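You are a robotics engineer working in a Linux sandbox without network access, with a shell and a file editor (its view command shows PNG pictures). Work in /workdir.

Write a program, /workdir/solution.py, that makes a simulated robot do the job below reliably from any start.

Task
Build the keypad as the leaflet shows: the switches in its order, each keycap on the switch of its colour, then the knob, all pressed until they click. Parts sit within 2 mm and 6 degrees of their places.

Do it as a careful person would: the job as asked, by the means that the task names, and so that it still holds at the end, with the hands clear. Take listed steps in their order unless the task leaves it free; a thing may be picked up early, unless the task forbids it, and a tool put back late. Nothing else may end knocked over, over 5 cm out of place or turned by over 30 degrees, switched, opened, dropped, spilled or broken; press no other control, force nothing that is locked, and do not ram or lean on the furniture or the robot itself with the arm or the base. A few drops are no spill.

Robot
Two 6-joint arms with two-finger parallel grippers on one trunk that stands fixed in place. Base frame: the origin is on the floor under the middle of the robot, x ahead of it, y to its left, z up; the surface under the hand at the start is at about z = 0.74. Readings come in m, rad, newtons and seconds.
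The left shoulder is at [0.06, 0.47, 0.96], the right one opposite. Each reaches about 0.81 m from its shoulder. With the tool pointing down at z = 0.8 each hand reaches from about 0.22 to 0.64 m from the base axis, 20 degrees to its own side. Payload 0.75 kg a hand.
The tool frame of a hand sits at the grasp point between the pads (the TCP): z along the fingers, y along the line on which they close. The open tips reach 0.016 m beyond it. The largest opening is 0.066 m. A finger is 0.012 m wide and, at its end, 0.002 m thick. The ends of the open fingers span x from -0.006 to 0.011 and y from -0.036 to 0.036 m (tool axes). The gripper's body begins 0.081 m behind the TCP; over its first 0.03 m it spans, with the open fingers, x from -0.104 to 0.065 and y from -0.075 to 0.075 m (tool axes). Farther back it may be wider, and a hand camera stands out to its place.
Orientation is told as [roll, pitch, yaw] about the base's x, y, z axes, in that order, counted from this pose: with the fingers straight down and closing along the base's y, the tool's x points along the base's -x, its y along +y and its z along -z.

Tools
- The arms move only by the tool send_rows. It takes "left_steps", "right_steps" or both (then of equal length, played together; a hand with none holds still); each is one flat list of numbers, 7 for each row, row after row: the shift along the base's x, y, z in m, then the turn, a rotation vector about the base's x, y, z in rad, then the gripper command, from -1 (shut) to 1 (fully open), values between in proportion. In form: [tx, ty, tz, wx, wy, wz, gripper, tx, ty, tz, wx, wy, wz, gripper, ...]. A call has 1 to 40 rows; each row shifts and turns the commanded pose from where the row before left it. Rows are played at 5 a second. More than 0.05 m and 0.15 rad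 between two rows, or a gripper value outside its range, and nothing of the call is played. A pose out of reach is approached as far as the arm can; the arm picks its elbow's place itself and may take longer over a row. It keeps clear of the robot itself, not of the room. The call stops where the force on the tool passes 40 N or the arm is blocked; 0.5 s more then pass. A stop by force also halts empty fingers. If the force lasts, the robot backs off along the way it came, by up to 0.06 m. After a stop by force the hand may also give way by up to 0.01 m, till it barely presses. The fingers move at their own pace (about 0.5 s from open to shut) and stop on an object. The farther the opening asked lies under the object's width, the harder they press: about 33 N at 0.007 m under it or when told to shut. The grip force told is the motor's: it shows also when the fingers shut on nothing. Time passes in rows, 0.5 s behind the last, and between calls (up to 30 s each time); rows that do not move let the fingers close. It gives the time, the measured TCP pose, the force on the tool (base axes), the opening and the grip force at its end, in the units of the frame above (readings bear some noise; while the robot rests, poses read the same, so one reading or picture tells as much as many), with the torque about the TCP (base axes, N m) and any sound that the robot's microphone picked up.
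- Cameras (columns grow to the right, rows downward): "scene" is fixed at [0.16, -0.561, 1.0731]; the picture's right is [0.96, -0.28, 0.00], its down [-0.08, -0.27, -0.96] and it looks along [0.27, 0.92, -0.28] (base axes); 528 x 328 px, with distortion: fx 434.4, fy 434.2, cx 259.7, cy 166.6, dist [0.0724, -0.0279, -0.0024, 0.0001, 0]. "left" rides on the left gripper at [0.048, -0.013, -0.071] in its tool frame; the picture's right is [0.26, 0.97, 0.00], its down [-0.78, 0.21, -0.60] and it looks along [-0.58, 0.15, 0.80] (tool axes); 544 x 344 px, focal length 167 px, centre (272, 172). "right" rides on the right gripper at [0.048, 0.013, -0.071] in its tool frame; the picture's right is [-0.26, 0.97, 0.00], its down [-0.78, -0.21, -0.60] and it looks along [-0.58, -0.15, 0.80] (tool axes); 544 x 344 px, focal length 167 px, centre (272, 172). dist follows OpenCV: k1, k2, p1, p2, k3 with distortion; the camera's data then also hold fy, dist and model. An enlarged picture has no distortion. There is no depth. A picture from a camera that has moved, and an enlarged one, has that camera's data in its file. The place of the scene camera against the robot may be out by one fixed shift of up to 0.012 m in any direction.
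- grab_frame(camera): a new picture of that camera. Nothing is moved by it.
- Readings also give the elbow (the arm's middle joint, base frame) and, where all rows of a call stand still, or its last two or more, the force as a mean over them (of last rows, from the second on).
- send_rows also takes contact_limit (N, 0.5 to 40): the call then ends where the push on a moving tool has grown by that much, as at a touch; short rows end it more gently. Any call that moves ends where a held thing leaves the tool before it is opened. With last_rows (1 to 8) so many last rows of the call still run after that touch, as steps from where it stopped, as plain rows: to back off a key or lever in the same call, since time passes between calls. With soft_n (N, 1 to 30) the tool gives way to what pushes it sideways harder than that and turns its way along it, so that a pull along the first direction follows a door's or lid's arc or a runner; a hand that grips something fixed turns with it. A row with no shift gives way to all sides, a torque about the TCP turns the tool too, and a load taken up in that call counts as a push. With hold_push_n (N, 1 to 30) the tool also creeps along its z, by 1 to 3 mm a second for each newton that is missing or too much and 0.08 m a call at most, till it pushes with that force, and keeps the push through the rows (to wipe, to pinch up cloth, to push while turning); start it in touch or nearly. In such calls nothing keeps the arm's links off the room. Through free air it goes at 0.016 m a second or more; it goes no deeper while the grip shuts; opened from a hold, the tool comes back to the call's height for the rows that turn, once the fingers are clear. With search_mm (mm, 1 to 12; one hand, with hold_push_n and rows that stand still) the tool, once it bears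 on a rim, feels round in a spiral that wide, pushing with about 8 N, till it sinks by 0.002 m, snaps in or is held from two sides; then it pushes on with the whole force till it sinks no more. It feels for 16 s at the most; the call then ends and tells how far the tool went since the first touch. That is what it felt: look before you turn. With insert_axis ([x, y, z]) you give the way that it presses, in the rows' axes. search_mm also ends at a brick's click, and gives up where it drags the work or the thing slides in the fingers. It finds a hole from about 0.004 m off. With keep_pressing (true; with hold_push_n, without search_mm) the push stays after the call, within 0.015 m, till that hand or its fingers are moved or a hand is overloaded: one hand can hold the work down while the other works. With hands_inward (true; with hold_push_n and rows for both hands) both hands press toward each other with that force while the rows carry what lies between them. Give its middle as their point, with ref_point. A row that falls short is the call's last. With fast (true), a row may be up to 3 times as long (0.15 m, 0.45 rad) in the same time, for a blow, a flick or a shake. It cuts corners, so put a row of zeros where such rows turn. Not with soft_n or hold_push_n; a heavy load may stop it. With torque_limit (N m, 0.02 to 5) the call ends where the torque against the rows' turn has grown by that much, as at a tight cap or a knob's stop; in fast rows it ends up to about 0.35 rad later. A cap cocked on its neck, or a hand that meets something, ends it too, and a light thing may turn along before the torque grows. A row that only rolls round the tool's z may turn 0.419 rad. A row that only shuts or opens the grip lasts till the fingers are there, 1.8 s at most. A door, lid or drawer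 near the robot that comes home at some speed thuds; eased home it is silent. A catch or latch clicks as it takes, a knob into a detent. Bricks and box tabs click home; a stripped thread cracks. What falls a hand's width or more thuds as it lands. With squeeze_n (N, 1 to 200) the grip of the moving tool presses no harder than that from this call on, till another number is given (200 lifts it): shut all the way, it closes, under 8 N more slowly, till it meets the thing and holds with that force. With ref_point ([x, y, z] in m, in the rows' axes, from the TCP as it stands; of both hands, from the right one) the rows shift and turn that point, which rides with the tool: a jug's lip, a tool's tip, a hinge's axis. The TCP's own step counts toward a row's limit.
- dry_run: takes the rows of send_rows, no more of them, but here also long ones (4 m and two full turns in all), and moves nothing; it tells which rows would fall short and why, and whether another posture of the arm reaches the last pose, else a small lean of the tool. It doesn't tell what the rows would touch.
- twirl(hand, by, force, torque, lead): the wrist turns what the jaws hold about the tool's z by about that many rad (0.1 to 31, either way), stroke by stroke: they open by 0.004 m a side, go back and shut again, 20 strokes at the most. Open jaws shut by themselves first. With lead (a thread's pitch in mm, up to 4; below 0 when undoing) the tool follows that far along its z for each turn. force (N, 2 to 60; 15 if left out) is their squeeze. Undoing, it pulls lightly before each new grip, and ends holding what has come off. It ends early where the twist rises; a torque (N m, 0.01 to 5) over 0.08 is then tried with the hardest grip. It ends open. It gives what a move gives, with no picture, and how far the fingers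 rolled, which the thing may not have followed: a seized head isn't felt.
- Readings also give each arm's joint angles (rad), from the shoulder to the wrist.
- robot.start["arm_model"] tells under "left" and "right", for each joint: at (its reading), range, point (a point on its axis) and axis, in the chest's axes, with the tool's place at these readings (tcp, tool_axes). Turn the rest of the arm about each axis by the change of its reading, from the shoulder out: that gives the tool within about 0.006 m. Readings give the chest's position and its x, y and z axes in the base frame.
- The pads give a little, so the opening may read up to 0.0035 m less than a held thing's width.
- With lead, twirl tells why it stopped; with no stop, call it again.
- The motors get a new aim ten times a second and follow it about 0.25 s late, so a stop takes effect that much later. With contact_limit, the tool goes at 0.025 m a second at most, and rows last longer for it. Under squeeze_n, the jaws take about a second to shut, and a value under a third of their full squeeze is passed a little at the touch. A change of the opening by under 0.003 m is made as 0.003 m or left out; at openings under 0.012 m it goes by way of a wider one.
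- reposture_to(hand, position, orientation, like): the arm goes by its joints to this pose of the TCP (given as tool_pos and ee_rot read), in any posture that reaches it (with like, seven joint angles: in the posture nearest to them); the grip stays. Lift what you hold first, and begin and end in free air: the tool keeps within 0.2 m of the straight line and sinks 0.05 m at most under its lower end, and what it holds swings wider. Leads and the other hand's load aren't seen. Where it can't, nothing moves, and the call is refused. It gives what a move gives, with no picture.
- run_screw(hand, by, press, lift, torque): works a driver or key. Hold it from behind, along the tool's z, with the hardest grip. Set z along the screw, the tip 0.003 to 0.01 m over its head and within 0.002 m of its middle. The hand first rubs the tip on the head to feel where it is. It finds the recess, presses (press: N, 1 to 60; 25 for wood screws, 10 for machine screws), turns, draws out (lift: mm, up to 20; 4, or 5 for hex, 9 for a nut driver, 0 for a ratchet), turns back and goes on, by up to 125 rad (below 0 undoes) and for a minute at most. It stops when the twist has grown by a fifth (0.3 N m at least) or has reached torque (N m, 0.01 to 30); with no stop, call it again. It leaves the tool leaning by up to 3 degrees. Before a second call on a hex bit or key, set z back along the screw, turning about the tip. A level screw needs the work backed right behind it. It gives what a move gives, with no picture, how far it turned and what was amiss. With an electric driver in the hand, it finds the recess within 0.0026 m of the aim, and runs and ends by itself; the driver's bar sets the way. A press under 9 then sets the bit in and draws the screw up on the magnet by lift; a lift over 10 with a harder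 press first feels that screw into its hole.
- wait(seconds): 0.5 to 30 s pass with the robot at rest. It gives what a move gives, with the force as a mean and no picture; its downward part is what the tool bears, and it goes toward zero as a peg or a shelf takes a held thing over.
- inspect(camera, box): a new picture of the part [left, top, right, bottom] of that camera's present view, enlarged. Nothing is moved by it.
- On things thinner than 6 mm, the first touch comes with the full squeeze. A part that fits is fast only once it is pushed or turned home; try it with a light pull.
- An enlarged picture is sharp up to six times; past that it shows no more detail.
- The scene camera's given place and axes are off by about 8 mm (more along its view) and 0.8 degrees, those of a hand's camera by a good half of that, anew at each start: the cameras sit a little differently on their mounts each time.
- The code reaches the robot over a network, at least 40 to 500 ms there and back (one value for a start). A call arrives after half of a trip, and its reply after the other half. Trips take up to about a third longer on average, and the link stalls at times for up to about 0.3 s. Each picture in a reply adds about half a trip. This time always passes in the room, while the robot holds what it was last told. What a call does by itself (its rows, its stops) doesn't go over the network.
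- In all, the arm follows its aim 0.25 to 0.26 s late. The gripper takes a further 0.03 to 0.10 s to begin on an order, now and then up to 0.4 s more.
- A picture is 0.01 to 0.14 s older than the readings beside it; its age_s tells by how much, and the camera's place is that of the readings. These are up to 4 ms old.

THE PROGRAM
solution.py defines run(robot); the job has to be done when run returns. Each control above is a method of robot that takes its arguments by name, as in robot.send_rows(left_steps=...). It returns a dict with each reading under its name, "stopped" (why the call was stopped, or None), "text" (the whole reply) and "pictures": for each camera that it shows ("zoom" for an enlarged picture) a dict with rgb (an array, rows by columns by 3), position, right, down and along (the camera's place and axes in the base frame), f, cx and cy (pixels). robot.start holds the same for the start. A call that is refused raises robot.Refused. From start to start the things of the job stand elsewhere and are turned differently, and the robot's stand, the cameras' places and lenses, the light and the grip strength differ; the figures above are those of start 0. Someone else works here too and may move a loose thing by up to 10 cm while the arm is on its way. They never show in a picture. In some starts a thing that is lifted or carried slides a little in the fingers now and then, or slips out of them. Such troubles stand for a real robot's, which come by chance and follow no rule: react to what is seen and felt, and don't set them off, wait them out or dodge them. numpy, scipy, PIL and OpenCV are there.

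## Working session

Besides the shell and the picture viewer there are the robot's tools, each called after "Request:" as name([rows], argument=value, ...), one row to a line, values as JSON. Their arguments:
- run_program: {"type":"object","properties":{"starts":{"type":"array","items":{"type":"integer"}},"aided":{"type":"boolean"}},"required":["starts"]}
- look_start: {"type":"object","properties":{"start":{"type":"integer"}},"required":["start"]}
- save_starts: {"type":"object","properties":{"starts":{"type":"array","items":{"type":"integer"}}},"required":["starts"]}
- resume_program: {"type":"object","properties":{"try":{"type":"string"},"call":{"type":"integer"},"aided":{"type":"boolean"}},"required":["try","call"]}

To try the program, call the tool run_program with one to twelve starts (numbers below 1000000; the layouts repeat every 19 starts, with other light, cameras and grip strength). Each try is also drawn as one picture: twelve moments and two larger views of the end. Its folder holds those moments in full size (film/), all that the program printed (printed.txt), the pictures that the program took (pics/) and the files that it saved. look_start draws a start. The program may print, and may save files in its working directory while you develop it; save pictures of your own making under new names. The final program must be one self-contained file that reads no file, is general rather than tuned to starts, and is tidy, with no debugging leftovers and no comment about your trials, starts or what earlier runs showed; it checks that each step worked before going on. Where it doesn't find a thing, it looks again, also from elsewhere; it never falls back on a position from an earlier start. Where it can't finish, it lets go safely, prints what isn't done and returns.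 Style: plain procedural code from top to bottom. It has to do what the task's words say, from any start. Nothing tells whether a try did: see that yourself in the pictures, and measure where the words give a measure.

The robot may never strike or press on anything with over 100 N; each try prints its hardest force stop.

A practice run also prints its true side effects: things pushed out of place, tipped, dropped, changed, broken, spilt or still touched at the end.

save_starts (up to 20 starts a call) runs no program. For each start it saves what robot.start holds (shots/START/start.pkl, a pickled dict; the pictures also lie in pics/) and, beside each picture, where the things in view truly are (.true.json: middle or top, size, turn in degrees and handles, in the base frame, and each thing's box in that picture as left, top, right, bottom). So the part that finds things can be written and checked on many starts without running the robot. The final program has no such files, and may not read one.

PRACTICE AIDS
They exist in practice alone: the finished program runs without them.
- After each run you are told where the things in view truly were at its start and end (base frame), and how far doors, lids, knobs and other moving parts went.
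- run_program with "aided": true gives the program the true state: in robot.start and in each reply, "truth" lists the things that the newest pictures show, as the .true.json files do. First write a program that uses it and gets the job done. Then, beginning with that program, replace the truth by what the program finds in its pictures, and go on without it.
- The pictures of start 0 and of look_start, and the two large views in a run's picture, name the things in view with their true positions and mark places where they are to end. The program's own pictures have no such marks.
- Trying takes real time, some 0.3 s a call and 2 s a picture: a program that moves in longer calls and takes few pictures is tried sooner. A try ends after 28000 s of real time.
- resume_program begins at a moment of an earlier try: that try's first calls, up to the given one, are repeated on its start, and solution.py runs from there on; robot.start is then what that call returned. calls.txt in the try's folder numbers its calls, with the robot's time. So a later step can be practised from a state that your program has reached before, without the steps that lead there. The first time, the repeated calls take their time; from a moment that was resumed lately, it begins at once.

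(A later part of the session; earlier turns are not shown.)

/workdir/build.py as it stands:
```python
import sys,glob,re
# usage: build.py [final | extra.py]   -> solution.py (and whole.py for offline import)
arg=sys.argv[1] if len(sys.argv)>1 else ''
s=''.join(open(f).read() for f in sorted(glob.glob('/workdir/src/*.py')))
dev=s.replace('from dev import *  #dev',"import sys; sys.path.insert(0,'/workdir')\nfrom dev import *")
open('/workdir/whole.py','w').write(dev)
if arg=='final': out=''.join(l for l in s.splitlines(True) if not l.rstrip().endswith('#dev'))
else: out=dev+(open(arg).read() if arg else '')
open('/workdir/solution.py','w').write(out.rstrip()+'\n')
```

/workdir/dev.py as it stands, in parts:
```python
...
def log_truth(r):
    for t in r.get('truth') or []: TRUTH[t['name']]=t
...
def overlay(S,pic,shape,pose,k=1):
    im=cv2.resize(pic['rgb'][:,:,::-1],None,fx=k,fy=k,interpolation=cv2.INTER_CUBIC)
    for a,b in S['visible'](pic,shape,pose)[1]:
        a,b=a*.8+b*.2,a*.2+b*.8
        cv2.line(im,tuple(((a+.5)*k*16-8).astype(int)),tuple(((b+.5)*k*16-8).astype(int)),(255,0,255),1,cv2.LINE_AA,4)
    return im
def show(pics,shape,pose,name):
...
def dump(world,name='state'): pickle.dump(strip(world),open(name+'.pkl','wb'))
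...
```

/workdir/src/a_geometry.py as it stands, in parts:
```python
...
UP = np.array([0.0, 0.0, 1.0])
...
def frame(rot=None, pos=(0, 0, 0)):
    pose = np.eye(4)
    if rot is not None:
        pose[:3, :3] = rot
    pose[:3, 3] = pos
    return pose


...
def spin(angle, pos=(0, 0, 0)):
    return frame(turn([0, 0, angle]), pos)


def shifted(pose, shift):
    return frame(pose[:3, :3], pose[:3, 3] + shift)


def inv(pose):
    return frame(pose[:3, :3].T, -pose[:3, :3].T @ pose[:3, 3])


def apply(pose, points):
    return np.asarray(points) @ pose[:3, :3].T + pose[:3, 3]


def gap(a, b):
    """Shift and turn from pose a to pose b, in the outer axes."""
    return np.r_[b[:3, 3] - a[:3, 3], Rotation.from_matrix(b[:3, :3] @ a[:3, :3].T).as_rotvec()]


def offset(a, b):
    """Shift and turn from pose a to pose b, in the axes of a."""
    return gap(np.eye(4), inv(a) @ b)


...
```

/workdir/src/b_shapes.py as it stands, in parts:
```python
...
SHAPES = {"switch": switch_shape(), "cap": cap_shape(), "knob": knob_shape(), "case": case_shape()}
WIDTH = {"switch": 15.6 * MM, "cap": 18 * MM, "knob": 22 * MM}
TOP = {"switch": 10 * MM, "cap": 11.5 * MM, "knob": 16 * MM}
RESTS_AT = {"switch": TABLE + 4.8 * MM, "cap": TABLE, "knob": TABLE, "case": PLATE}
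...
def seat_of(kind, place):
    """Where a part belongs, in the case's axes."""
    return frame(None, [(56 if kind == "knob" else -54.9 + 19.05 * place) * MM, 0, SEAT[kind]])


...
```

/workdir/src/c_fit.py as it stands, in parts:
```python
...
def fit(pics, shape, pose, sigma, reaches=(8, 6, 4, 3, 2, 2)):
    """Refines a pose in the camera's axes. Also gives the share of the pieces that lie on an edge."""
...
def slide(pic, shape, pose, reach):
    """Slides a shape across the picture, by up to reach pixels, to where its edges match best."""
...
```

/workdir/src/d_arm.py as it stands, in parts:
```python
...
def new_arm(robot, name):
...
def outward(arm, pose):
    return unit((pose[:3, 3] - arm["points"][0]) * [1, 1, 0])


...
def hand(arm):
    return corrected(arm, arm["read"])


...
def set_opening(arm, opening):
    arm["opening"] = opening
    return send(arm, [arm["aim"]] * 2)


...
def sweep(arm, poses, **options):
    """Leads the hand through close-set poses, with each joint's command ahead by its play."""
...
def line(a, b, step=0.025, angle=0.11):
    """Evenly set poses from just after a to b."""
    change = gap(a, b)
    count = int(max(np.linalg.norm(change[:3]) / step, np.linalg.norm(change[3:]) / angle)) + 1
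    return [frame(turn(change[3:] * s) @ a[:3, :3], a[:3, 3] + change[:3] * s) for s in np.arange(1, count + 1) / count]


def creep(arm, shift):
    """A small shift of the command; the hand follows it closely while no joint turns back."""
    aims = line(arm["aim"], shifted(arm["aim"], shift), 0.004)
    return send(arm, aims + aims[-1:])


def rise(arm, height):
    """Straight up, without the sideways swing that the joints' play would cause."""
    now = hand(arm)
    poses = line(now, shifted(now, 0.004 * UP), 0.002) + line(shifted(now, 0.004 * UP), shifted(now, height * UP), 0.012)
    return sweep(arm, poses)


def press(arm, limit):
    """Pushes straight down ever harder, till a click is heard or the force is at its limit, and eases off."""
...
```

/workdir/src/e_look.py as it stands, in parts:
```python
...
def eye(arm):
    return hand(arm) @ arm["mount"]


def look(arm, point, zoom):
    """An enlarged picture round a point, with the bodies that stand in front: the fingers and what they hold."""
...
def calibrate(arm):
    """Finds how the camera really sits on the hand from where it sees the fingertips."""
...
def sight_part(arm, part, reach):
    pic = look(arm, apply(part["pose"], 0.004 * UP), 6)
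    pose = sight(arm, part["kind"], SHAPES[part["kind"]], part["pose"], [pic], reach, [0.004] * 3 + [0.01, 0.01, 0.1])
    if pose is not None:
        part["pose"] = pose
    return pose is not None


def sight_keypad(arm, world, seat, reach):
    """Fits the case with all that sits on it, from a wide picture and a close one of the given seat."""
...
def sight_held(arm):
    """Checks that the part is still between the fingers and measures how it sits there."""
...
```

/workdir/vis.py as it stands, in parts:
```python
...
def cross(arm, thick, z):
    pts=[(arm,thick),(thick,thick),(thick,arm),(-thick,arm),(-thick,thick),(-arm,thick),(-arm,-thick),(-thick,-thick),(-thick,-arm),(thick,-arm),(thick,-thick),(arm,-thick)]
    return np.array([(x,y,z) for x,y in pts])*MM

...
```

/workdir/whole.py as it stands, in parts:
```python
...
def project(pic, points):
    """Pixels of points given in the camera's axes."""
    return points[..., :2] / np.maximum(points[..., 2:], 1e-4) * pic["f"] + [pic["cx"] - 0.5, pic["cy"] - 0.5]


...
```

```bash
cd /workdir && ls runs && ls shots/0 shots/0/pics && python3 -c "
import json,glob
for f in sorted(glob.glob('shots/0/**/*left*.true.json',recursive=True)): print(open(f).read()[:3500])
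"; cat reach.py lay.py
```

```text
002_start1
003_start0
004_start0
005_start0
006_start0
007_start0
008_start0
008_start23
009_start0
010_start0
011_start0
012_start0
013_start0
014_start0
015_start0
016_start0
017_start0
018_start0
shots/0:
pics
start.pkl

shots/0/pics:
000_left.json
000_left.png
000_left.true.json
000_right.json
000_right.png
000_right.true.json
000_scene.json
000_scene.png
000_scene.true.json
{"time_s": 0.0, "things": [{"name": "keypad case", "centre": [0.396, 0.113, 0.756], "size": [0.152, 0.052, 0.032], "yaw": -94.0, "tilt": 0, "foot_top_z": [0.74, 0.772], "box": [4, 0, 148, 54]}, {"name": "green key switch", "centre": [0.438, 0.294, 0.748], "size": [0.016, 0.016, 0.015], "yaw": -66.0, "tilt": 0, "foot_top_z": [0.74, 0.755], "box": [213, 78, 225, 90]}, {"name": "green keycap", "centre": [0.453, 0.225, 0.746], "size": [0.018, 0.018, 0.012], "yaw": -94.0, "tilt": 0, "foot_top_z": [0.74, 0.751], "box": [168, 72, 182, 88]}, {"name": "red key switch", "centre": [0.333, 0.227, 0.748], "size": [0.016, 0.016, 0.015], "yaw": 85.0, "tilt": 0, "foot_top_z": [0.74, 0.755]}, {"name": "red keycap", "centre": [0.308, 0.415, 0.746], "size": [0.018, 0.018, 0.012], "yaw": -62.0, "tilt": 0, "foot_top_z": [0.74, 0.751], "box": [312, 0, 327, 19]}, {"name": "white key switch", "centre": [0.465, 0.118, 0.748], "size": [0.016, 0.016, 0.015], "yaw": 155.0, "tilt": 0, "foot_top_z": [0.74, 0.755], "box": [92, 59, 109, 76]}, {"name": "white keycap", "centre": [0.523, 0.367, 0.746], "size": [0.018, 0.018, 0.012], "yaw": -74.0, "tilt": 0, "foot_top_z": [0.74, 0.751], "box": [247, 135, 257, 145]}, {"name": "blue key switch", "centre": [0.385, 0.219, 0.748], "size": [0.016, 0.016, 0.015], "yaw": 118.0, "tilt": 0, "foot_top_z": [0.74, 0.755], "box": [160, 17, 177, 34]}, {"name":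 "blue keycap", "centre": [0.335, 0.294, 0.746], "size": [0.018, 0.018, 0.012], "yaw": 16.0, "tilt": 0, "foot_top_z": [0.74, 0.751], "box": [221, 0, 236, 10]}, {"name": "yellow key switch", "centre": [0.469, -0.069, 0.748], "size": [0.016, 0.016, 0.015], "yaw": -143.0, "tilt": 0, "foot_top_z": [0.74, 0.755]}, {"name": "yellow keycap", "centre": [0.285, 0.26, 0.746], "size": [0.018, 0.018, 0.012], "yaw": 0.0, "tilt": 0, "foot_top_z": [0.74, 0.751]}, {"name": "keypad knob", "centre": [0.476, 0.178, 0.748], "size": [0.022, 0.022, 0.016], "yaw": 121.0, "tilt": 0, "foot_top_z": [0.74, 0.756], "box": [134, 79, 154, 96]}, {"name": "keypad leaflet", "centre": [0.711, 0.221, 0.873], "size": [0.42, 0.193, 0.265], "yaw": -78.0, "tilt": 0, "foot_top_z": [0.74, 1.005], "box": [0, 162, 265, 344]}]}
import json, numpy as np
def truth(s):
    th={}
    for cam in ['scene','left','right']:
        for t in json.load(open(f'shots/{s}/pics/000_{cam}.true.json'))['things']: th[t['name']]=t
    return th
if __name__=='__main__':
  for s in range(19):
    th=truth(s); c=th['keypad case']; a=np.radians(c['yaw']); u=np.array([np.cos(a),np.sin(a)])
    L=np.array([.06,.47]); R=np.array([.06,-.47])
    ends=[np.array(c['centre'][:2])+u*k for k in(-.052,.024,.056)]
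    print(s,'case L',[round(float(np.linalg.norm(e-L)),3) for e in ends],'R',[round(float(np.linalg.norm(e-R)),3) for e in ends],'yaw',c['yaw'])
    o=[]
    for n,t in th.items():
        if 'case' in n or 'leaf' in n: continue
        p=np.array(t['centre'][:2]); dl,dr=np.linalg.norm(p-L),np.linalg.norm(p-R)
        main=dl if s not in(13,17) else dr
        if main>0.58: o.append(f"{n[:3]+n[-3:]} L{dl:.3f} R{dr:.3f}")
    print('     ',' | '.join(o))
    P=np.array([t['centre'][:2] for n,t in th.items() if not('case' in n or 'leaf' in n)])
    D=np.linalg.norm(P[:,None]-P[None],axis=2)+np.eye(len(P))
    v=np.array([-u[1],u[0]]); q=P-c['centre'][:2]; dc=np.hypot(np.maximum(abs(q@u)-.076,0),np.maximum(abs(q@v)-.026,0))
    print('      min gap',D.min().round(3),'to case',dc.min().round(3))
from reach import *
import cv2
K=420; ims=[]
col=dict(green=(0,160,0),red=(0,0,220),white=(160,160,160),blue=(220,60,0),yellow=(0,200,220),keypad=(0,0,0))
for s in range(19):
    im=np.full((330,400,3),255,np.uint8); f=lambda p:(int(200-(p[1]-(.17 if s not in(13,17) else -.17))*K),int(370-p[0]*K))
    for sh in((.06,.47),(.06,-.47)):
        for r,c in((.575,(0,200,0)),(.70,(200,200,255))): cv2.circle(im,f(sh),int(r*K),c,1)
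    for n,t in truth(s).items():
        a=np.radians(t['yaw']); u=np.array([np.cos(a),np.sin(a)]); v=np.array([-u[1],u[0]]); c=np.array(t['centre'][:2])
        if 'case' in n or 'leaf' in n:
            hx,hy=np.array(t['size'][:2])/2
            cv2.polylines(im,[np.array([f(c+i*u*hx+j*v*hy) for i,j in((1,1),(1,-1),(-1,-1),(-1,1))])],True,(0,0,0))
            if 'case' in n: cv2.circle(im,f(c+u*.056),2,(0,0,0),-1)
        else: cv2.circle(im,f(c),4,col[n.split()[0]],-1 if 'switch' not in n else 1)
    cv2.putText(im,str(s),(5,20),0,.7,(0,0,0),2); cv2.rectangle(im,(0,0),(399,329),(0,0,0)); ims.append(im)
ims.append(ims[0]*0); cv2.imwrite('tmp/t.png',np.vstack([np.hstack(ims[i:i+5]) for i in range(0,20,5)]))
print(truth(0)['keypad leaflet'])
```

View /workdir/start0/pics/000_left.png

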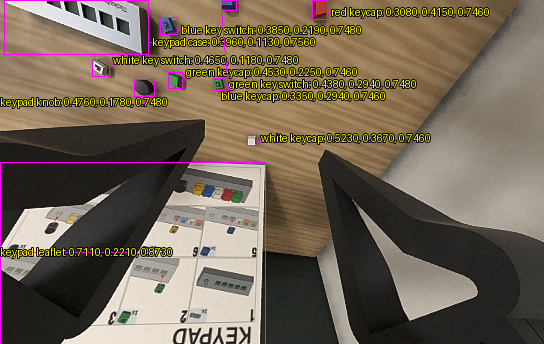

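View /workdir/start0/pics/000_scene.png

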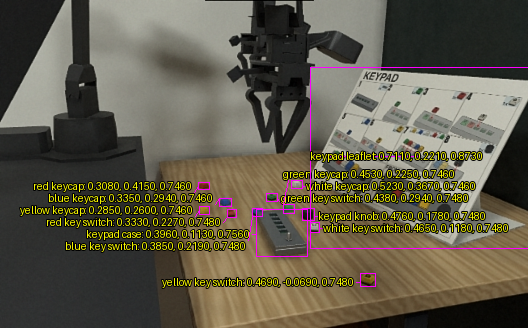

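```bash
cd /workdir && python3 lay.py && python3 reach.py
```

```text
{'name': 'keypad leaflet', 'centre': [0.711, 0.221, 0.873], 'size': [0.42, 0.193, 0.265], 'yaw': -78.0, 'tilt': 0, 'foot_top_z': [0.74, 1.005], 'box': [304, 197, 475, 344]}
0 case L [0.457, 0.507, 0.53] R [0.72, 0.651, 0.623] yaw -94.0
      yeltch L0.677 R0.573
      min gap 0.052 to case 0.029
1 case L [0.558, 0.493, 0.467] R [0.793, 0.754, 0.74] yaw 177.0
      whitch L0.689 R0.488 | whicap L0.605 R0.602 | yeltch L0.593 R0.569 | yelcap L0.649 R0.683
      min gap 0.038 to case 0.044
2 case L [0.564, 0.601, 0.619] R [0.819, 0.757, 0.731] yaw -94.0
      gretch L0.658 R0.886 | whitch L0.758 R0.614 | whicap L0.630 R0.943 | blutch L0.617 R0.591 | yeltch L0.643 R0.483 | yelcap L0.707 R0.695
      min gap 0.071 to case 0.038
3 case L [0.552, 0.499, 0.479] R [0.583, 0.652, 0.682] yaw 82.0
      gretch L0.634 R0.785 | redtch L0.687 R0.591 | redcap L0.600 R0.808 | blutch L0.609 R0.736 | yeltch L0.657 R0.449
      min gap 0.044 to case 0.076
4 case L [0.515, 0.446, 0.418] R [0.487, 0.56, 0.591] yaw 87.0
      
      min gap 0.044 to case 0.038
5 case L [0.617, 0.579, 0.566] R [0.673, 0.613, 0.589] yaw -167.0
      grecap L0.725 R0.624 | blutch L0.598 R0.479 | yeltch L0.669 R0.592 | yelcap L0.720 R0.744
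      min gap 0.052 to case 0.042
6 case L [0.466, 0.419, 0.402] R [0.733, 0.69, 0.673] yaw -172.0
      yelcap L0.642 R0.618
      min gap 0.043 to case 0.041
7 case L [0.552, 0.58, 0.594] R [0.712, 0.638, 0.607] yaw -113.0
      whitch L0.669 R0.588 | blutch L0.722 R0.521
      min gap 0.04 to case 0.043
8 case L [0.476, 0.412, 0.386] R [0.679, 0.668, 0.665] yaw 163.0
      gretch L0.632 R0.558 | redtch L0.633 R0.732 | yeltch L0.715 R0.545
      min gap 0.047 to case 0.034
9 case L [0.53, 0.472, 0.449] R [0.793, 0.748, 0.73] yaw -175.0
      gretch L0.650 R0.674 | grecap L0.592 R0.578 | redtch L0.674 R0.511 | whitch L0.588 R0.498
      min gap 0.059 to case 0.041
10 case L [0.553, 0.489, 0.463] R [0.795, 0.832, 0.85] yaw 117.0
      redtch L0.596 R0.479 | yeltch L0.687 R0.642 | yelcap L0.616 R0.845
      min gap 0.039 to case 0.044
11 case L [0.518, 0.568, 0.591] R [0.853, 0.801, 0.78] yaw -78.0
      redtch L0.733 R0.665 | yelcap L0.690 R0.676
      min gap 0.046 to case 0.034
12 case L [0.581, 0.545, 0.532] R [0.577, 0.531, 0.514] yaw -176.0
      whitch L0.646 R0.531 | yeltch L0.747 R0.649 | keynob L0.635 R0.642
      min gap 0.052 to case 0.044
13 case L [0.686, 0.687, 0.69] R [0.437, 0.509, 0.54] yaw 28.0
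      redcap L0.556 R0.586 | whitch L0.656 R0.641
      min gap 0.057 to case 0.06
14 case L [0.527, 0.456, 0.427] R [0.696, 0.736, 0.754] yaw 118.0
      
      min gap 0.046 to case 0.044
15 case L [0.514, 0.568, 0.593] R [0.697, 0.634, 0.609] yaw -90.0
      grecap L0.663 R0.659 | whicap L0.585 R0.467 | keynob L0.592 R0.717
      min gap 0.041 to case 0.042
16 case L [0.592, 0.54, 0.519] R [0.705, 0.658, 0.639] yaw -178.0
      redtch L0.602 R0.570
      min gap 0.05 to case 0.032
17 case L [0.68, 0.712, 0.727] R [0.558, 0.485, 0.454] yaw -122.0
      gretch L0.603 R0.668 | redtch L0.851 R0.618 | yeltch L0.560 R0.615 | yelcap L0.646 R0.625 | keynob L0.716 R0.695
      min gap 0.041 to case 0.041
18 case L [0.597, 0.54, 0.517] R [0.745, 0.698, 0.68] yaw -179.0
      whitch L0.591 R0.507 | yelcap L0.613 R0.567
      min gap 0.051 to case 0.034
```

View /workdir/tmp/t.png

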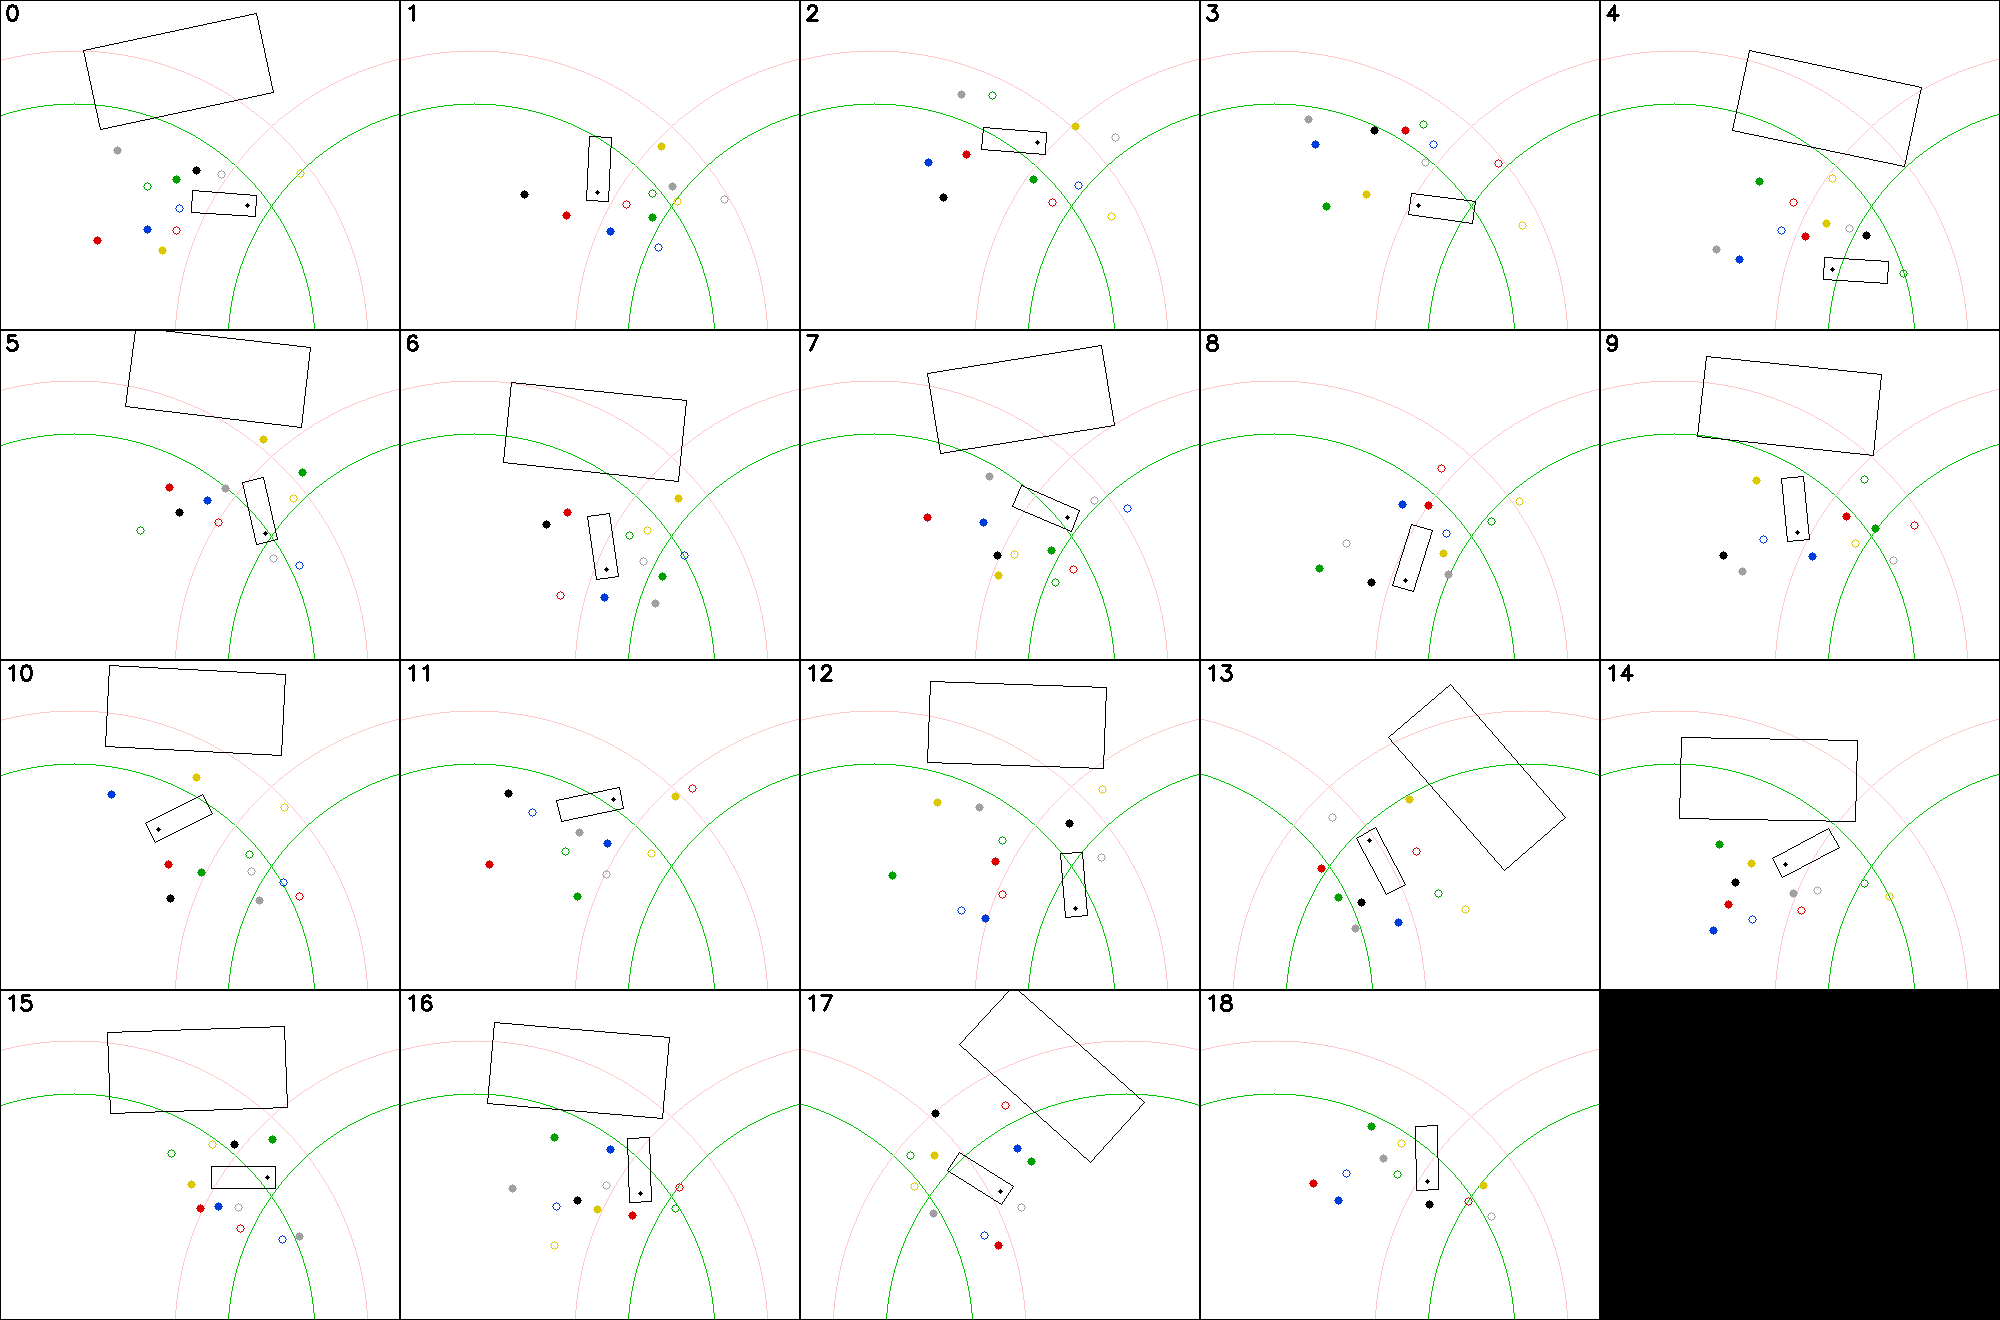

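```bash
cd /workdir && cat > exp1.py <<'EOF'
def truth_pose(name):
    t=TRUTH[name]; kind='switch' if 'switch' in name else 'cap' if 'keycap' in name else 'case' if 'case' in name else 'knob'
    P=spin(np.radians(t['yaw']),[*t['centre'][:2],RESTS_AT[kind]])
    return (P@frame(None,[0,.002,0]) if kind=='case' else P),kind
def slant(arm,goal,sign=1):
    out=outward(arm,goal); return .25*out+.25*sign*np.cross(UP,out)-UP
def run_in(arm,goal,height):
    s=slant(arm,goal); a,b=shifted(goal,-s*(height+.012)),shifted(goal,-s*height)
    assert sweep(arm,line(hand(arm),a)+line(a,b,.005))
    log('  run-in miss',fmt(gap(b,hand(arm))))
def creep_to(arm,goal,heights):
    s=slant(arm,goal)
    for h in heights:
        assert creep(arm,(goal[:3,3]-s*h)-hand(arm)[:3,3]); out=outward(arm,goal); e=gap(shifted(goal,-s*h),hand(arm))
        log('  creep',h,np.array([e[:3]@out,e[:3]@np.cross(UP,out),e[2]])*1000,np.degrees(e[3:]),arm['force'])
def pick(arm,name,z):
    log('PICK',name)
    P,kind=truth_pose(name); P=max((P@spin(k*np.pi/2) for k in range(4)),key=lambda Q:Q[1,0]+Q[0,0])
    part=dict(kind=kind,pose=P,name=name); G=frame(None,[0,0,z]); arm['opening']=WIDTH[kind]+.013
    run_in(arm,shifted(P@G,[0,0,0]),.045); assert sight_part(arm,part,.008)
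    run_in(arm,part['pose']@G,.016); assert sight_part(arm,part,.002)
    creep_to(arm,part['pose']@G,(.009,.0045,0))
    I=inv(hand(arm))@part['pose']; set_opening(arm,0)
    part['in hand']=frame(None,I[:3,3]*[1,0,1]); arm['held']=part
    log('before grip',fmt(offset(np.eye(4),I))); assert sight_held(arm); assert rise(arm,.055); assert sight_held(arm); return part
def place(arm,world,part,k,off=(0,0,0),first=.005):
    log('PLACE',part['name'])
    kind=part['kind']; seat=seat_of(kind,k)@spin(np.pi)
    goal=lambda h=0:shifted(world['case']@seat@inv(part['in hand']),first*UP+np.array(off))
    run_in(arm,goal(),.028); assert sight_held(arm); assert sight_keypad(arm,world,seat,.006)
    run_in(arm,goal(),.014); creep_to(arm,goal(),(.009,.0045)); assert sight_keypad(arm,world,seat,0)
    creep_to(arm,goal(),(0,)); arm['clicked']=False
    for i in range(9):
        creep(arm,slant(arm,goal())*.002*[.4,.4,1]); log('  down',fmt(offset(world['case']@seat,hand(arm)@part['in hand'])),arm['force'],arm['clicked'])
        if arm['force'][2]>5 or arm['clicked']: break
    if kind!='switch': press(arm,25)
    log('  end',fmt(offset(world['case']@seat,hand(arm)@part['in hand'])))
    sight_held(arm); set_opening(arm,WIDTH[kind]+.012); arm['held']=None; rise(arm,.028)
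    world['seated'].append((kind,k)); sight_keypad(arm,world,seat,.003); check(arm,world,part,seat)
    if not arm['clicked']:
        set_opening(arm,0); top=world['case']@seat@frame(None,[0,0,TOP[kind]+.003])
        run_in(arm,top,.012); creep_to(arm,top,(.006,0))
        for i in range(6):
            creep(arm,slant(arm,top)*.002*[.4,.4,1]); log('  down',fmt(offset(world['case']@seat,hand(arm))),arm['force'],arm['clicked'])
            if arm['force'][2]>4 or arm['clicked']: break
        press(arm,30); log('  end',fmt(offset(world['case']@seat,hand(arm))))
        rise(arm,.02); set_opening(arm,.03); sight_keypad(arm,world,seat,.003); check(arm,world,part,seat)
    rise(arm,.025)
def check(arm,world,part,seat):
    P=world['case']@seat; pic=look(arm,apply(P,.004*UP),6); sh=SHAPES[part['kind']]
    seen,quality=fit([pic],sh,slide(pic,sh,inv(eye(arm))@P,30),[.004]*3+[.02]*3); show([pic],sh,seen,'check'); log('  CHECK',round(quality,2),fmt(offset(P,eye(arm)@seen)))
def run(robot):
    log_truth(robot.start); L,R=new_arm(robot,'left'),new_arm(robot,'right'); world=dict(arms=[L,R],seated=[],case=truth_pose('keypad case')[0])
    sweep(R,line(hand(R),spin(0,[.25,-.3,1.05])))
    L['opening']=.04; sweep(L,line(hand(L),spin(0.5,[.42,.3,.83]))); calibrate(L)
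    try:
        place(L,world,pick(L,'green key switch',-.0007),0); dump(world,'s1')
        place(L,world,pick(L,'red key switch',-.0007),1); dump(world,'s2')
        place(L,world,pick(L,'green keycap',.002),0); dump(world,'s3')
        place(L,world,pick(L,'red keycap',.002),1); dump(world,'s4')
        place(L,world,pick(L,'keypad knob',.006),0,first=.011)
    except AssertionError:
        import traceback; print(traceback.format_exc()[-500:])
    dump(world)
EOF
python3 build.py exp1.py
```

```text
(no output)
```

Request:
run_program(starts=[0], aided=true)

```text
start 0: the program ran to its end; ended at 204 s after 206 calls; force stops 0; side effects: none; picture: runs/019_start0/film.png
truly, at the start (base frame, m): keypad case middle [0.396, 0.113, 0.756], turned -94.0 degrees; green key switch middle [0.438, 0.294, 0.748], turned -66.0 degrees; green keycap middle [0.453, 0.225, 0.746], turned -94.0 degrees; red key switch middle [0.333, 0.227, 0.748], turned 85.0 degrees; red keycap middle [0.308, 0.415, 0.746], turned -62.0 degrees; white key switch middle [0.465, 0.118, 0.748], turned 155.0 degrees; white keycap middle [0.523, 0.367, 0.746], turned -74.0 degrees; blue key switch middle [0.385, 0.219, 0.748], turned 118.0 degrees; blue keycap middle [0.335, 0.294, 0.746], turned 16.0 degrees; yellow key switch middle [0.469, -0.069, 0.748], turned -143.0 degrees; yellow keycap middle [0.285, 0.26, 0.746], turned 0.0 degrees; keypad knob middle [0.476, 0.178, 0.748], turned 121.0 degrees; keypad leaflet middle [0.711, 0.221, 0.873], turned -78.0 degrees
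truly, at the end (base frame, m): keypad case middle [0.399, 0.113, 0.756], turned -95.0 degrees; green key switch middle [0.406, 0.167, 0.762], turned -5.0 degrees; green keycap middle [0.406, 0.167, 0.772], turned -94.0 degrees; red key switch middle [0.404, 0.148, 0.762], turned 85.0 degrees; red keycap middle [0.404, 0.148, 0.772], turned -4.0 degrees; white key switch middle [0.465, 0.118, 0.748], turned 155.0 degrees; white keycap middle [0.523, 0.367, 0.746], turned -74.0 degrees; blue key switch middle [0.385, 0.219, 0.748], turned 118.0 degrees; blue keycap middle [0.335, 0.294, 0.746], turned 16.0 degrees; yellow key switch middle [0.469, -0.069, 0.748], turned -143.0 degrees; yellow keycap middle [0.285, 0.26, 0.746], turned 0.0 degrees; keypad knob middle [0.396, 0.057, 0.769], turned 157.0 degrees; keypad leaflet middle [0.711, 0.221, 0.873], turned -78.0 degrees; speaker volume knob middle [0.625, -0.445, 0.91], turned to 0.0 degrees (shut 0.0, open 270.0)
truly, parts that move: speaker volume knob turns from 0 (shut) to 270 (open) degrees: 0 at the start, 0 to 0 on the way, 0 at the end
```

```bash
cd /workdir && grep -v '^      \|^     \[' runs/019_start0/dev.txt | cut -c1-170; grep -n 'heard' runs/019_start0/dev.txt | cut -c1-250
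```

```text
calibrate left 1.0 [-3.26 -4.68  3.61 -0.01 -0.01  0.  ]
PICK green key switch
  run-in miss [-3.13  0.14 -1.19  0.06  0.15  0.01]
  sight switch 0.89 vs guess [ 1.45 -3.93  0.53 -0.55 -0.45 -1.09] tilt [0. 0. 0.] 0.0
  run-in miss [ 0.29  0.3  -0.51  0.04 -0.09  0.07]
  sight switch 0.86 vs guess [-0.19  0.52  0.08 -0.28 -0.26 -0.42] tilt [ 0.6  0.4 -0. ] -0.4
  creep 0.009 [-0.24  0.17 -0.58] [0.26 0.02 0.54] [-4.2  1.7  1.3]
  creep 0.0045 [-0.61  0.64 -0.08] [0.32 0.17 0.54] [-4.3  1.7  2. ]
  creep 0 [ 0.9  -0.68  0.12] [0.32 0.17 0.54] [-5.3  1.8  2.9]
before grip [-0.09  1.12  0.57 -0.36 -0.03 -0.54]
  held switch 0.85 [-0.04  0.13  0.48 -0.21 -0.47 -0.09] width 0.0144
  held switch 0.75 [-0.08  0.1   0.44 -0.36  0.6  -0.1 ] width 0.0144
PLACE green key switch
  run-in miss [ 1.26  0.63  1.4   1.68  0.22 -0.63]
  held switch 0.89 [-0.03  0.12  0.44 -0.43 -0.27 -0.26] width 0.0144
  sight case 0.76 vs guess [-1.92 -3.01  0.64  0.1   0.19 -0.97] tilt [ 0.8  0.7 -0. ] -0.5
  run-in miss [ 1.44 -0.57 -0.3  -0.26 -0.25  0.44]
  creep 0.009 [1.09 0.44 0.7 ] [-0.38 -0.36  0.44] [-2.8  1.6  1. ]
  creep 0.0045 [ 1.02 -0.45  0.51] [-0.51 -0.52  0.44] [-0.6  0.6  1.2]
  sight case 0.58 vs guess [ 0.24  0.2  -0.62 -0.04  0.    0.02] tilt [ 0.7  0.5 -0. ] -1.2
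  creep 0 [0.4  0.07 0.87] [-0.47 -0.52  0.42] [-2.9  0.4  1. ]
  down [-0.29 -0.49  5.17 -0.68  0.48  0.31] [-1.6 -0.5  3.2] False
  down [-0.42 -0.47  4.88 -0.56  0.6   0.31] [-3.6  1.9  8.4] False
  end [-0.42 -0.47  4.88 -0.56  0.6   0.31]
  held switch 0.93 [ 0.01  0.09  0.43 -0.42 -0.34 -0.06] width 0.0144
  sight case 0.71 vs guess [ 0.61  0.26  2.98 -2.09 -0.8   0.41] tilt [ 0.8  0.5 -0. ] -0.6
  CHECK 0.9 [-0.31 -0.05  1.2   0.1  -0.96  1.12]
  run-in miss [ 0.35 -0.58  0.63  0.11 -0.09  0.18]
  creep 0.006 [-0.45 -0.09  0.22] [0.23 0.02 0.06] [-4.7  3.4  0.9]
  creep 0 [ 0.15 -0.79  0.22] [0.23 0.02 0.06] [-5.   3.3  1.1]
  down [-1.1  -0.1  11.82 -0.07 -0.17  0.06] [-5.4  3.4  2.8] False
  down [-1.44 -1.38 11.83 -0.24 -0.06  0.07] [-5.3  2.3  5.8] False
  pressed True [-2.7  0.4 11.4] cmd 8.0
  end [-1.99 -2.14 10.86 -0.36  0.35  0.02]
  sight case 0.82 vs guess [-0.43  0.29 -1.27  0.94  0.35 -0.58] tilt [ 2.9  1.3 -0. ] -1.5
  CHECK 0.91 [-0.12 -0.    0.44 -0.1  -0.3  -0.06]
PICK red key switch
  run-in miss [ 2.22 -1.39  7.01 -0.65 -0.82  0.06]
  sight switch 0.96 vs guess [-0.94 -2.84  0.31  0.53 -0.08 -1.61] tilt [ 1.9  1.  -0. ] -1.1
  run-in miss [-1.53  1.9  -0.66 -0.04  0.12 -0.19]
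  sight switch 0.87 vs guess [ 0.08 -0.06 -0.14 -0.04  0.02  0.08] tilt [ 1.4  1.  -0. ] -1.4
  creep 0.009 [-0.4  -1.08 -0.44] [ 0.12  0.21 -0.33] [-4.   2.6  1.6]
  creep 0.0045 [ 0.33 -0.53  0.56] [ 0.12  0.21 -0.33] [-3.8  2.2  2.7]
  creep 0 [0.01 1.06 0.37] [-0.01  0.11 -0.38] [-4.5  1.6  1.3]
before grip [-0.86  0.62  0.33 -0.11 -0.02  0.38]
  held switch 0.89 [-0.64  0.06  0.59 -0.04 -0.04 -0.07] width 0.0144
  held switch 0.88 [-0.59  0.08  0.46 -0.02  0.05 -0.12] width 0.0144
PLACE red key switch
  run-in miss [-0.86 -0.64 -2.88  0.17 -0.31 -0.09]
  held switch 0.92 [-0.61  0.07  0.48  0.01  0.12 -0.14] width 0.0144
  sight case 0.75 vs guess [-0.16 -1.14 -0.74  0.65 -1.07  0.21] tilt [ 1.4  1.  -0. ] -1.3
  run-in miss [-0.4   0.07  0.77 -0.22 -0.09 -0.27]
  creep 0.009 [ 0.18 -1.03 -0.33] [-0.22 -0.04 -0.27] [-4.8  3.9  2.4]
  creep 0.0045 [ 0.54  0.37 -0.63] [-0.22 -0.09 -0.27] [-2.7  3.1  1.2]
  sight case 0.67 vs guess [ 0.62  0.57  0.37 -0.04  0.12 -0.27] tilt [ 0.8  2.1 -0. ] -0.9
  creep 0 [ 0.01 -0.4   0.03] [-0.18 -0.16 -0.  ] [-4.   3.8  2.4]
  down [-0.2  -0.36  4.04 -0.23  0.28 -0.05] [-5.1  2.8  2.1] False
  down [-0.27 -0.37  3.93 -0.23  0.16 -0.06] [-8.6  5.1  6. ] False
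  end [-0.27 -0.37  3.93 -0.23  0.16 -0.06]
  held switch 0.92 [-0.64  0.07  0.64 -0.03 -0.15 -0.15] width 0.0144
  sight case 0.73 vs guess [-0.18  0.07  1.69 -1.74  1.03  0.35] tilt [ 0.8  2.  -0. ] -1.2
  CHECK 0.9 [-0.1  -0.06  1.37 -0.01 -0.94  0.77]
  run-in miss [-0.3  -0.67  1.67 -0.09  0.08  0.19]
  creep 0.006 [-0.04 -1.59  0.37] [-0.09  0.08  0.19] [-5.   3.9  1.8]
  creep 0 [ 0.16  0.2  -0.63] [-0.09  0.08  0.19] [-4.6  3.1  1.6]
  down [-0.25 -0.68 11.88  0.07  0.21  0.19] [-4.6  3.5  3.3] False
  down [-0.51 -1.53 11.98 -0.04  0.33  0.19] [-4.8  4.2  5.5] False
  pressed True [-4.2  1.8 12.6] cmd 8.0
  end [-0.91 -1.99 10.39 -0.2   0.45 -0.04]
  sight case 0.82 vs guess [ 0.15  0.07 -0.8   1.23 -0.13 -0.25] tilt [ 2.6  1.  -0. ] -1.7
  CHECK 0.93 [-0.13  0.04  0.37  0.1   0.08  0.06]
PICK green keycap
  run-in miss [-0.3  -1.64  2.52 -0.25 -0.11 -0.38]
  sight cap 0.83 vs guess [-0.09 -2.34 -3.73 -0.16  0.13 -1.36] tilt [ 1.3  1.1 -0. ] -1.7
  run-in miss [-2.46 -0.55  0.49  0.04  0.16  0.29]
  sight cap 0.8 vs guess [-0.43  0.01  0.28 -0.24  0.13  0.29] tilt [ 1.5  1.  -0. ] 2.0
  creep 0.009 [ 0.78  0.28 -0.41] [ 0.28  0.03 -0.  ] [-5.7  1.7  2.2]
  creep 0.0045 [ 0.08 -0.15  1.1 ] [ 0.15 -0.07 -0.  ] [-4.1  2.1  2.6]
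  creep 0 [-0.31  0.5   0.39] [0.16 0.04 0.  ] [-6.4  3.3  3.9]
before grip [-0.59 -0.05 -2.39 -0.06  0.16 -0.  ]
  held cap 0.8 [-0.48  0.24 -1.99 -0.11 -0.37 -0.11] width 0.0168
  held cap 0.75 [-0.48  0.22 -3.21 -0.19 -0.43 -0.08] width 0.0168
PLACE green keycap
  run-in miss [-0.58 -0.92  2.92  0.17 -0.32 -0.05]
  held cap 0.75 [-0.66  0.16 -4.63 -0.35  0.12  0.06] width 0.0165
  sight case 0.88 vs guess [-0.18  0.22  2.12  0.8   0.3   0.15] tilt [ 1.7  0.8 -0. ] 1.7
  run-in miss [ 0.2  -0.09 -0.17 -0.07 -0.32  0.03]
  creep 0.009 [0.25 0.51 0.23] [-0.06 -0.26  0.15] [-3.8  3.2  0.9]
  creep 0.0045 [-0.26  0.07 -0.57] [-0.06 -0.26  0.32] [-5.5  3.2  0.3]
  sight case 0.84 vs guess [-0.17  0.06 -0.26  0.   -0.07 -0.06] tilt [ 0.9  0.5 -0. ] -1.2
  creep 0 [-0.22  0.22  0.49] [ 0.06 -0.15  0.38] [-5.   3.2  1.9]
  down [ 0.21 -0.5   3.19 -0.2   0.04  0.38] [-5.   4.2  2. ] False
  down [ 0.06 -1.03  1.69 -0.26  0.04  0.38] [-5.2  2.5  1.4] False
  down [-0.26 -1.39  0.6  -0.37  0.16  0.27] [-4.9  2.3  2.8] False
  down [-0.45 -1.51  0.5  -0.37  0.16  0.27] [-5.8  3.3  6.6] False
  pressed True [-4.2  2.1 21.6] cmd 20.0
  end [-0.04 -1.41 -1.    0.03  0.16 -0.02]
  held cap 0.81 [-0.52  0.2  -4.58 -0.45 -0.05  0.27] width 0.0168
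  sight case 0.8 vs guess [ 0.87 -0.63  0.62 -0.74 -0.06 -0.58] tilt [ 0.9  0.6 -0. ] -0.9
  CHECK 0.72 [ 0.25 -0.1  -0.69 -0.82  0.67  0.46]
PICK red keycap
  run-in miss [ 3.14 -5.88 11.56 -2.27 -1.34  0.31]
  sight cap 0.73 vs guess [ 3.43  1.33 -3.81  0.28 -0.35 -0.86] tilt [ 1.7  0.6 -0. ] -0.8
  run-in miss [-2.49 -0.63  1.07 -0.08 -0.   -0.21]
  sight cap 0.71 vs guess [-0.73 -0.65  0.96  0.33 -0.18 -0.07] tilt [ 1.4  1.  -0. ] 3.2
  creep 0.009 [-0.25  0.51  0.44] [-0.45  0.02 -0.14] [-3.5  0.3  2.5]
  creep 0.0045 [ 0.34 -0.03 -1.16] [-0.45  0.02 -0.14] [-3.2 -0.7  2.5]
  creep 0 [-0.52 -0.48  0.54] [-0.46  0.03 -0.26] [-6.2 -0.6  9. ]
before grip [ 0.72  0.06 -2.54  0.4  -0.23  0.26]
  held cap 0.77 [ 0.5   0.14 -2.    0.3  -0.52  0.09] width 0.0168
  held cap 0.8 [ 0.54  0.13 -2.01  0.38 -0.67  0.12] width 0.0168
PLACE red keycap
  run-in miss [-0.6   2.23 -5.87  1.8   0.17 -0.61]
  held cap 0.82 [ 0.6   0.27 -2.14  0.81 -0.47 -0.02] width 0.0168
  sight case 0.82 vs guess [-0.25 -0.98  3.49  0.01  0.44 -0.02] tilt [ 1.1  1.2 -0. ] 2.3
  run-in miss [-1.22 -0.51 -0.77  0.31  0.48  0.16]
  creep 0.009 [0.49 0.25 0.63] [0.3  0.42 0.16] [-4.3  4.2  1.9]
  creep 0.0045 [0.54 0.51 0.24] [0.25 0.43 0.16] [-4.1  3.2  1.1]
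  sight case 0.75 vs guess [ 0.04  0.54 -0.18  0.    0.   -0.01] tilt [ 1.1  0.7 -0. ] -1.3
  creep 0 [0.86 1.07 0.42] [0.11 0.21 0.23] [-3.2  3.2  1.7]
  down [ 0.37 -1.82  3.12  0.21 -0.09  0.23] [-2.6  2.1  1.2] False
  down [ 0.44 -1.44  1.22  0.44 -0.08  0.18] [-3.8  3.1  1.6] False
  down [ 0.47 -1.98  0.52  0.33 -0.03  0.29] [-4.8  3.6  4.6] False
  down [ 0.38 -2.09  0.42  0.33 -0.03  0.29] [-6.   4.8  6.1] False
  pressed True [-3.7  2.  18.5] cmd 12.0
  end [ 0.64 -1.82 -0.87  0.45  0.03  0.12]
  held cap 0.81 [ 0.52  0.26 -1.93  0.76 -0.61  0.06] width 0.0168
  sight case 0.72 vs guess [ 1.76  0.06  0.87 -0.83  0.05 -0.4 ] tilt [ 1.1  0.7 -0. ] -1.1
  CHECK 0.65 [-0.16  0.04 -0.26 -0.65  0.77  0.39]
PICK keypad knob
  run-in miss [ 0.39 -2.56  1.69 -1.49 -1.02  0.24]
  sight knob 0.91 vs guess [ 0.68 -2.31 -1.48  0.    0.02 -0.  ] tilt [ 1.9  0.7 -0. ] -1.5
  run-in miss [-2.64  1.32 -0.65  0.36  0.44 -0.38]
  sight knob 0.89 vs guess [-0.28 -0.03 -0.05 -0.04  0.03 -0.01] tilt [ 1.9  0.7 -0. ] 0.0
  creep 0.009 [ 0.82 -0.63 -0.31] [ 0.38  0.33 -0.37] [-6.7  3.8  1.7]
  creep 0.0045 [ 0.22 -0.13 -0.4 ] [ 0.45  0.44 -0.37] [-6.6  4.3  2.1]
  creep 0 [-0.39  0.47  0.19] [ 0.48  0.39 -0.37] [-5.9  3.6  1.6]
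before grip [-0.26 -0.61 -6.19 -0.61 -0.09  0.37]
  held knob 0.78 [-0.23  0.1  -6.12 -0.51 -0.09 -0.  ] width 0.021
  held knob 0.85 [-0.24  0.1  -6.07 -0.54 -0.12  0.  ] width 0.021
PLACE keypad knob
  run-in miss [ 2.44  0.97  0.13  1.28 -0.11 -0.1 ]
  held knob 0.95 [-0.21  0.16 -6.27 -0.28  0.07 -0.  ] width 0.0204
  sight case 0.83 vs guess [ 0.83 -0.64  1.99  0.78 -0.27 -0.47] tilt [ 1.9  0.6 -0. ] 0.1
  run-in miss [-0.67  1.01  0.63  0.07  0.07  0.37]
  creep 0.009 [-0.31  0.58 -0.57] [0.07 0.12 0.25] [-4.6  5.8  1.7]
  creep 0.0045 [ 0.28 -0.64  0.13] [0.07 0.12 0.25] [-4.9  5.6  0.9]
  sight case 0.89 vs guess [ 0.02 -0.21  0.77 -0.12  0.04 -0.02] tilt [ 1.2  0.9 -0. ] -1.2
  creep 0 [-0.61 -0.69 -0.17] [0.3  0.07 0.27] [-6.4  6.7  2. ]
  down [-0.47  0.38  8.82  0.11 -0.29  0.27] [-6.1  5.9  2.1] False
  down [-0.14 -0.29  7.93  0.11 -0.18  0.27] [-4.7  6.3  2.2] False
  down [-0.24 -0.3   7.93  0.11 -0.18  0.27] [-4.   4.5  5.6] False
  pressed True [ 2.1 -3.8 22.7] cmd 28.0
  end [ 0.64 -0.27 -1.69  0.45 -0.57 -0.02]
  held knob 0.94 [-0.59  0.16 -6.07 -0.25  1.56 -0.  ] width 0.0204
  sight case 0.81 vs guess [ 0.09  0.25 -0.35  0.59  0.45  0.15] tilt [ 1.3  0.9 -0. ] -2.0
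  CHECK 0.83 [-0.02  0.04 -0.93 -0.17  1.47  0.  ]
69:      press<place l t42.9 at [402.9 163.7 769.3] lag [ 0.32 -3.52 10.59  0.68 -0.4  -0.16] F [-2.7  0.4 11.4] w 0.0 !! ['heard: snap']
144:      press<place l t84.9 at [401.6 145.7 768.7] lag [-0.01 -3.39 10.19  0.88 -0.45 -0.26] F [-4.2  1.8 12.6] w 0.0 !! ['heard: snap']
206:      press<place l t120.7 at [403.  165.1 768.1] lag [ 6.64 -9.3  22.91 -0.4  -1.87 -0.2 ] F [-4.2  2.1 21.6] w 16.5 !! ['heard: snap']
268:      press<place l t158.0 at [402.9 144.9 765.8] lag [ 2.56 -3.92 16.18  0.54 -0.86 -0.13] F [-3.7  2.  18.5] w 16.8 !! ['heard: snap']
332:      press<place l t196.7 at [394.2  53.1 765.8] lag [  8.38 -14.66  30.83  -1.89  -2.49  -0.27] F [ 2.1 -3.8 22.7] w 20.4 !! ['heard: snap']
```

```bash
cd /workdir && ls runs/019_start0/*.jpg | xargs -n1 basename | tr '\n' ' '; python3 - <<'EOF'
import pickle,cv2,numpy as np
import whole as S, dev
def load(r):
    f=open(f'runs/{r}/fits.pkl','rb'); o=[]
    while True:
        try: o.append(pickle.load(f))
        except EOFError: return o
F=load('019_start0')
ims=[]
for x in F:
    if x['kind']=='cap' and x['name'] in('cap','held','check'):
        p=x['pics'][0]; p['rgb']=cv2.imdecode(p['png'],1)
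        c=S.project(p,S.apply(x['pose'],[0,0,.005])).astype(int)
        a=cv2.resize(p['rgb'][:,:,::-1],None,fx=2,fy=2,interpolation=cv2.INTER_CUBIC); b=dev.overlay(vars(S),p,S.SHAPES['cap'],x['pose'],2)
        cut=lambda im:cv2.getRectSubPix(im,(480,480),(float(c[0]*2),float(c[1]*2)))
        ims.append((x['n'],np.vstack([cut(a),cut(b)])))
print([n for n,_ in ims])
cv2.imwrite('tmp/t.png',np.hstack([ims[i][1] for i in (1,2,6,8)]))
EOF
```

```text
001_fingers.jpg 002_switch.jpg 003_switch.jpg 004_held.jpg 005_held.jpg 006_held.jpg 007_case.jpg 007_case1.jpg 008_case.jpg 008_case1.jpg 009_held.jpg 010_case.jpg 010_case1.jpg 011_check.jpg 012_case.jpg 012_case1.jpg 013_check.jpg 014_switch.jpg 015_switch.jpg 016_held.jpg 017_held.jpg 018_held.jpg 019_case.jpg 019_case1.jpg 020_case.jpg 020_case1.jpg 021_held.jpg 022_case.jpg 022_case1.jpg 023_check.jpg 024_case.jpg 024_case1.jpg 025_check.jpg 026_cap.jpg 027_cap.jpg 028_held.jpg 029_held.jpg 030_held.jpg 031_case.jpg 031_case1.jpg 032_case.jpg 032_case1.jpg 033_held.jpg 034_case.jpg 034_case1.jpg 035_check.jpg 036_cap.jpg 037_cap.jpg 038_held.jpg 039_held.jpg 040_held.jpg 041_case.jpg 041_case1.jpg 042_case.jpg 042_case1.jpg 043_held.jpg 044_case.jpg 044_case1.jpg 045_check.jpg 046_knob.jpg 047_knob.jpg 048_held.jpg 049_held.jpg 050_held.jpg 051_case.jpg 051_case1.jpg 052_case.jpg 052_case1.jpg 053_held.jpg 054_case.jpg 054_case1.jpg 055_check.jpg [26, 27, 28, 29, 30, 33, 35, 36, 37, 38, 39, 40, 43, 45]
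```

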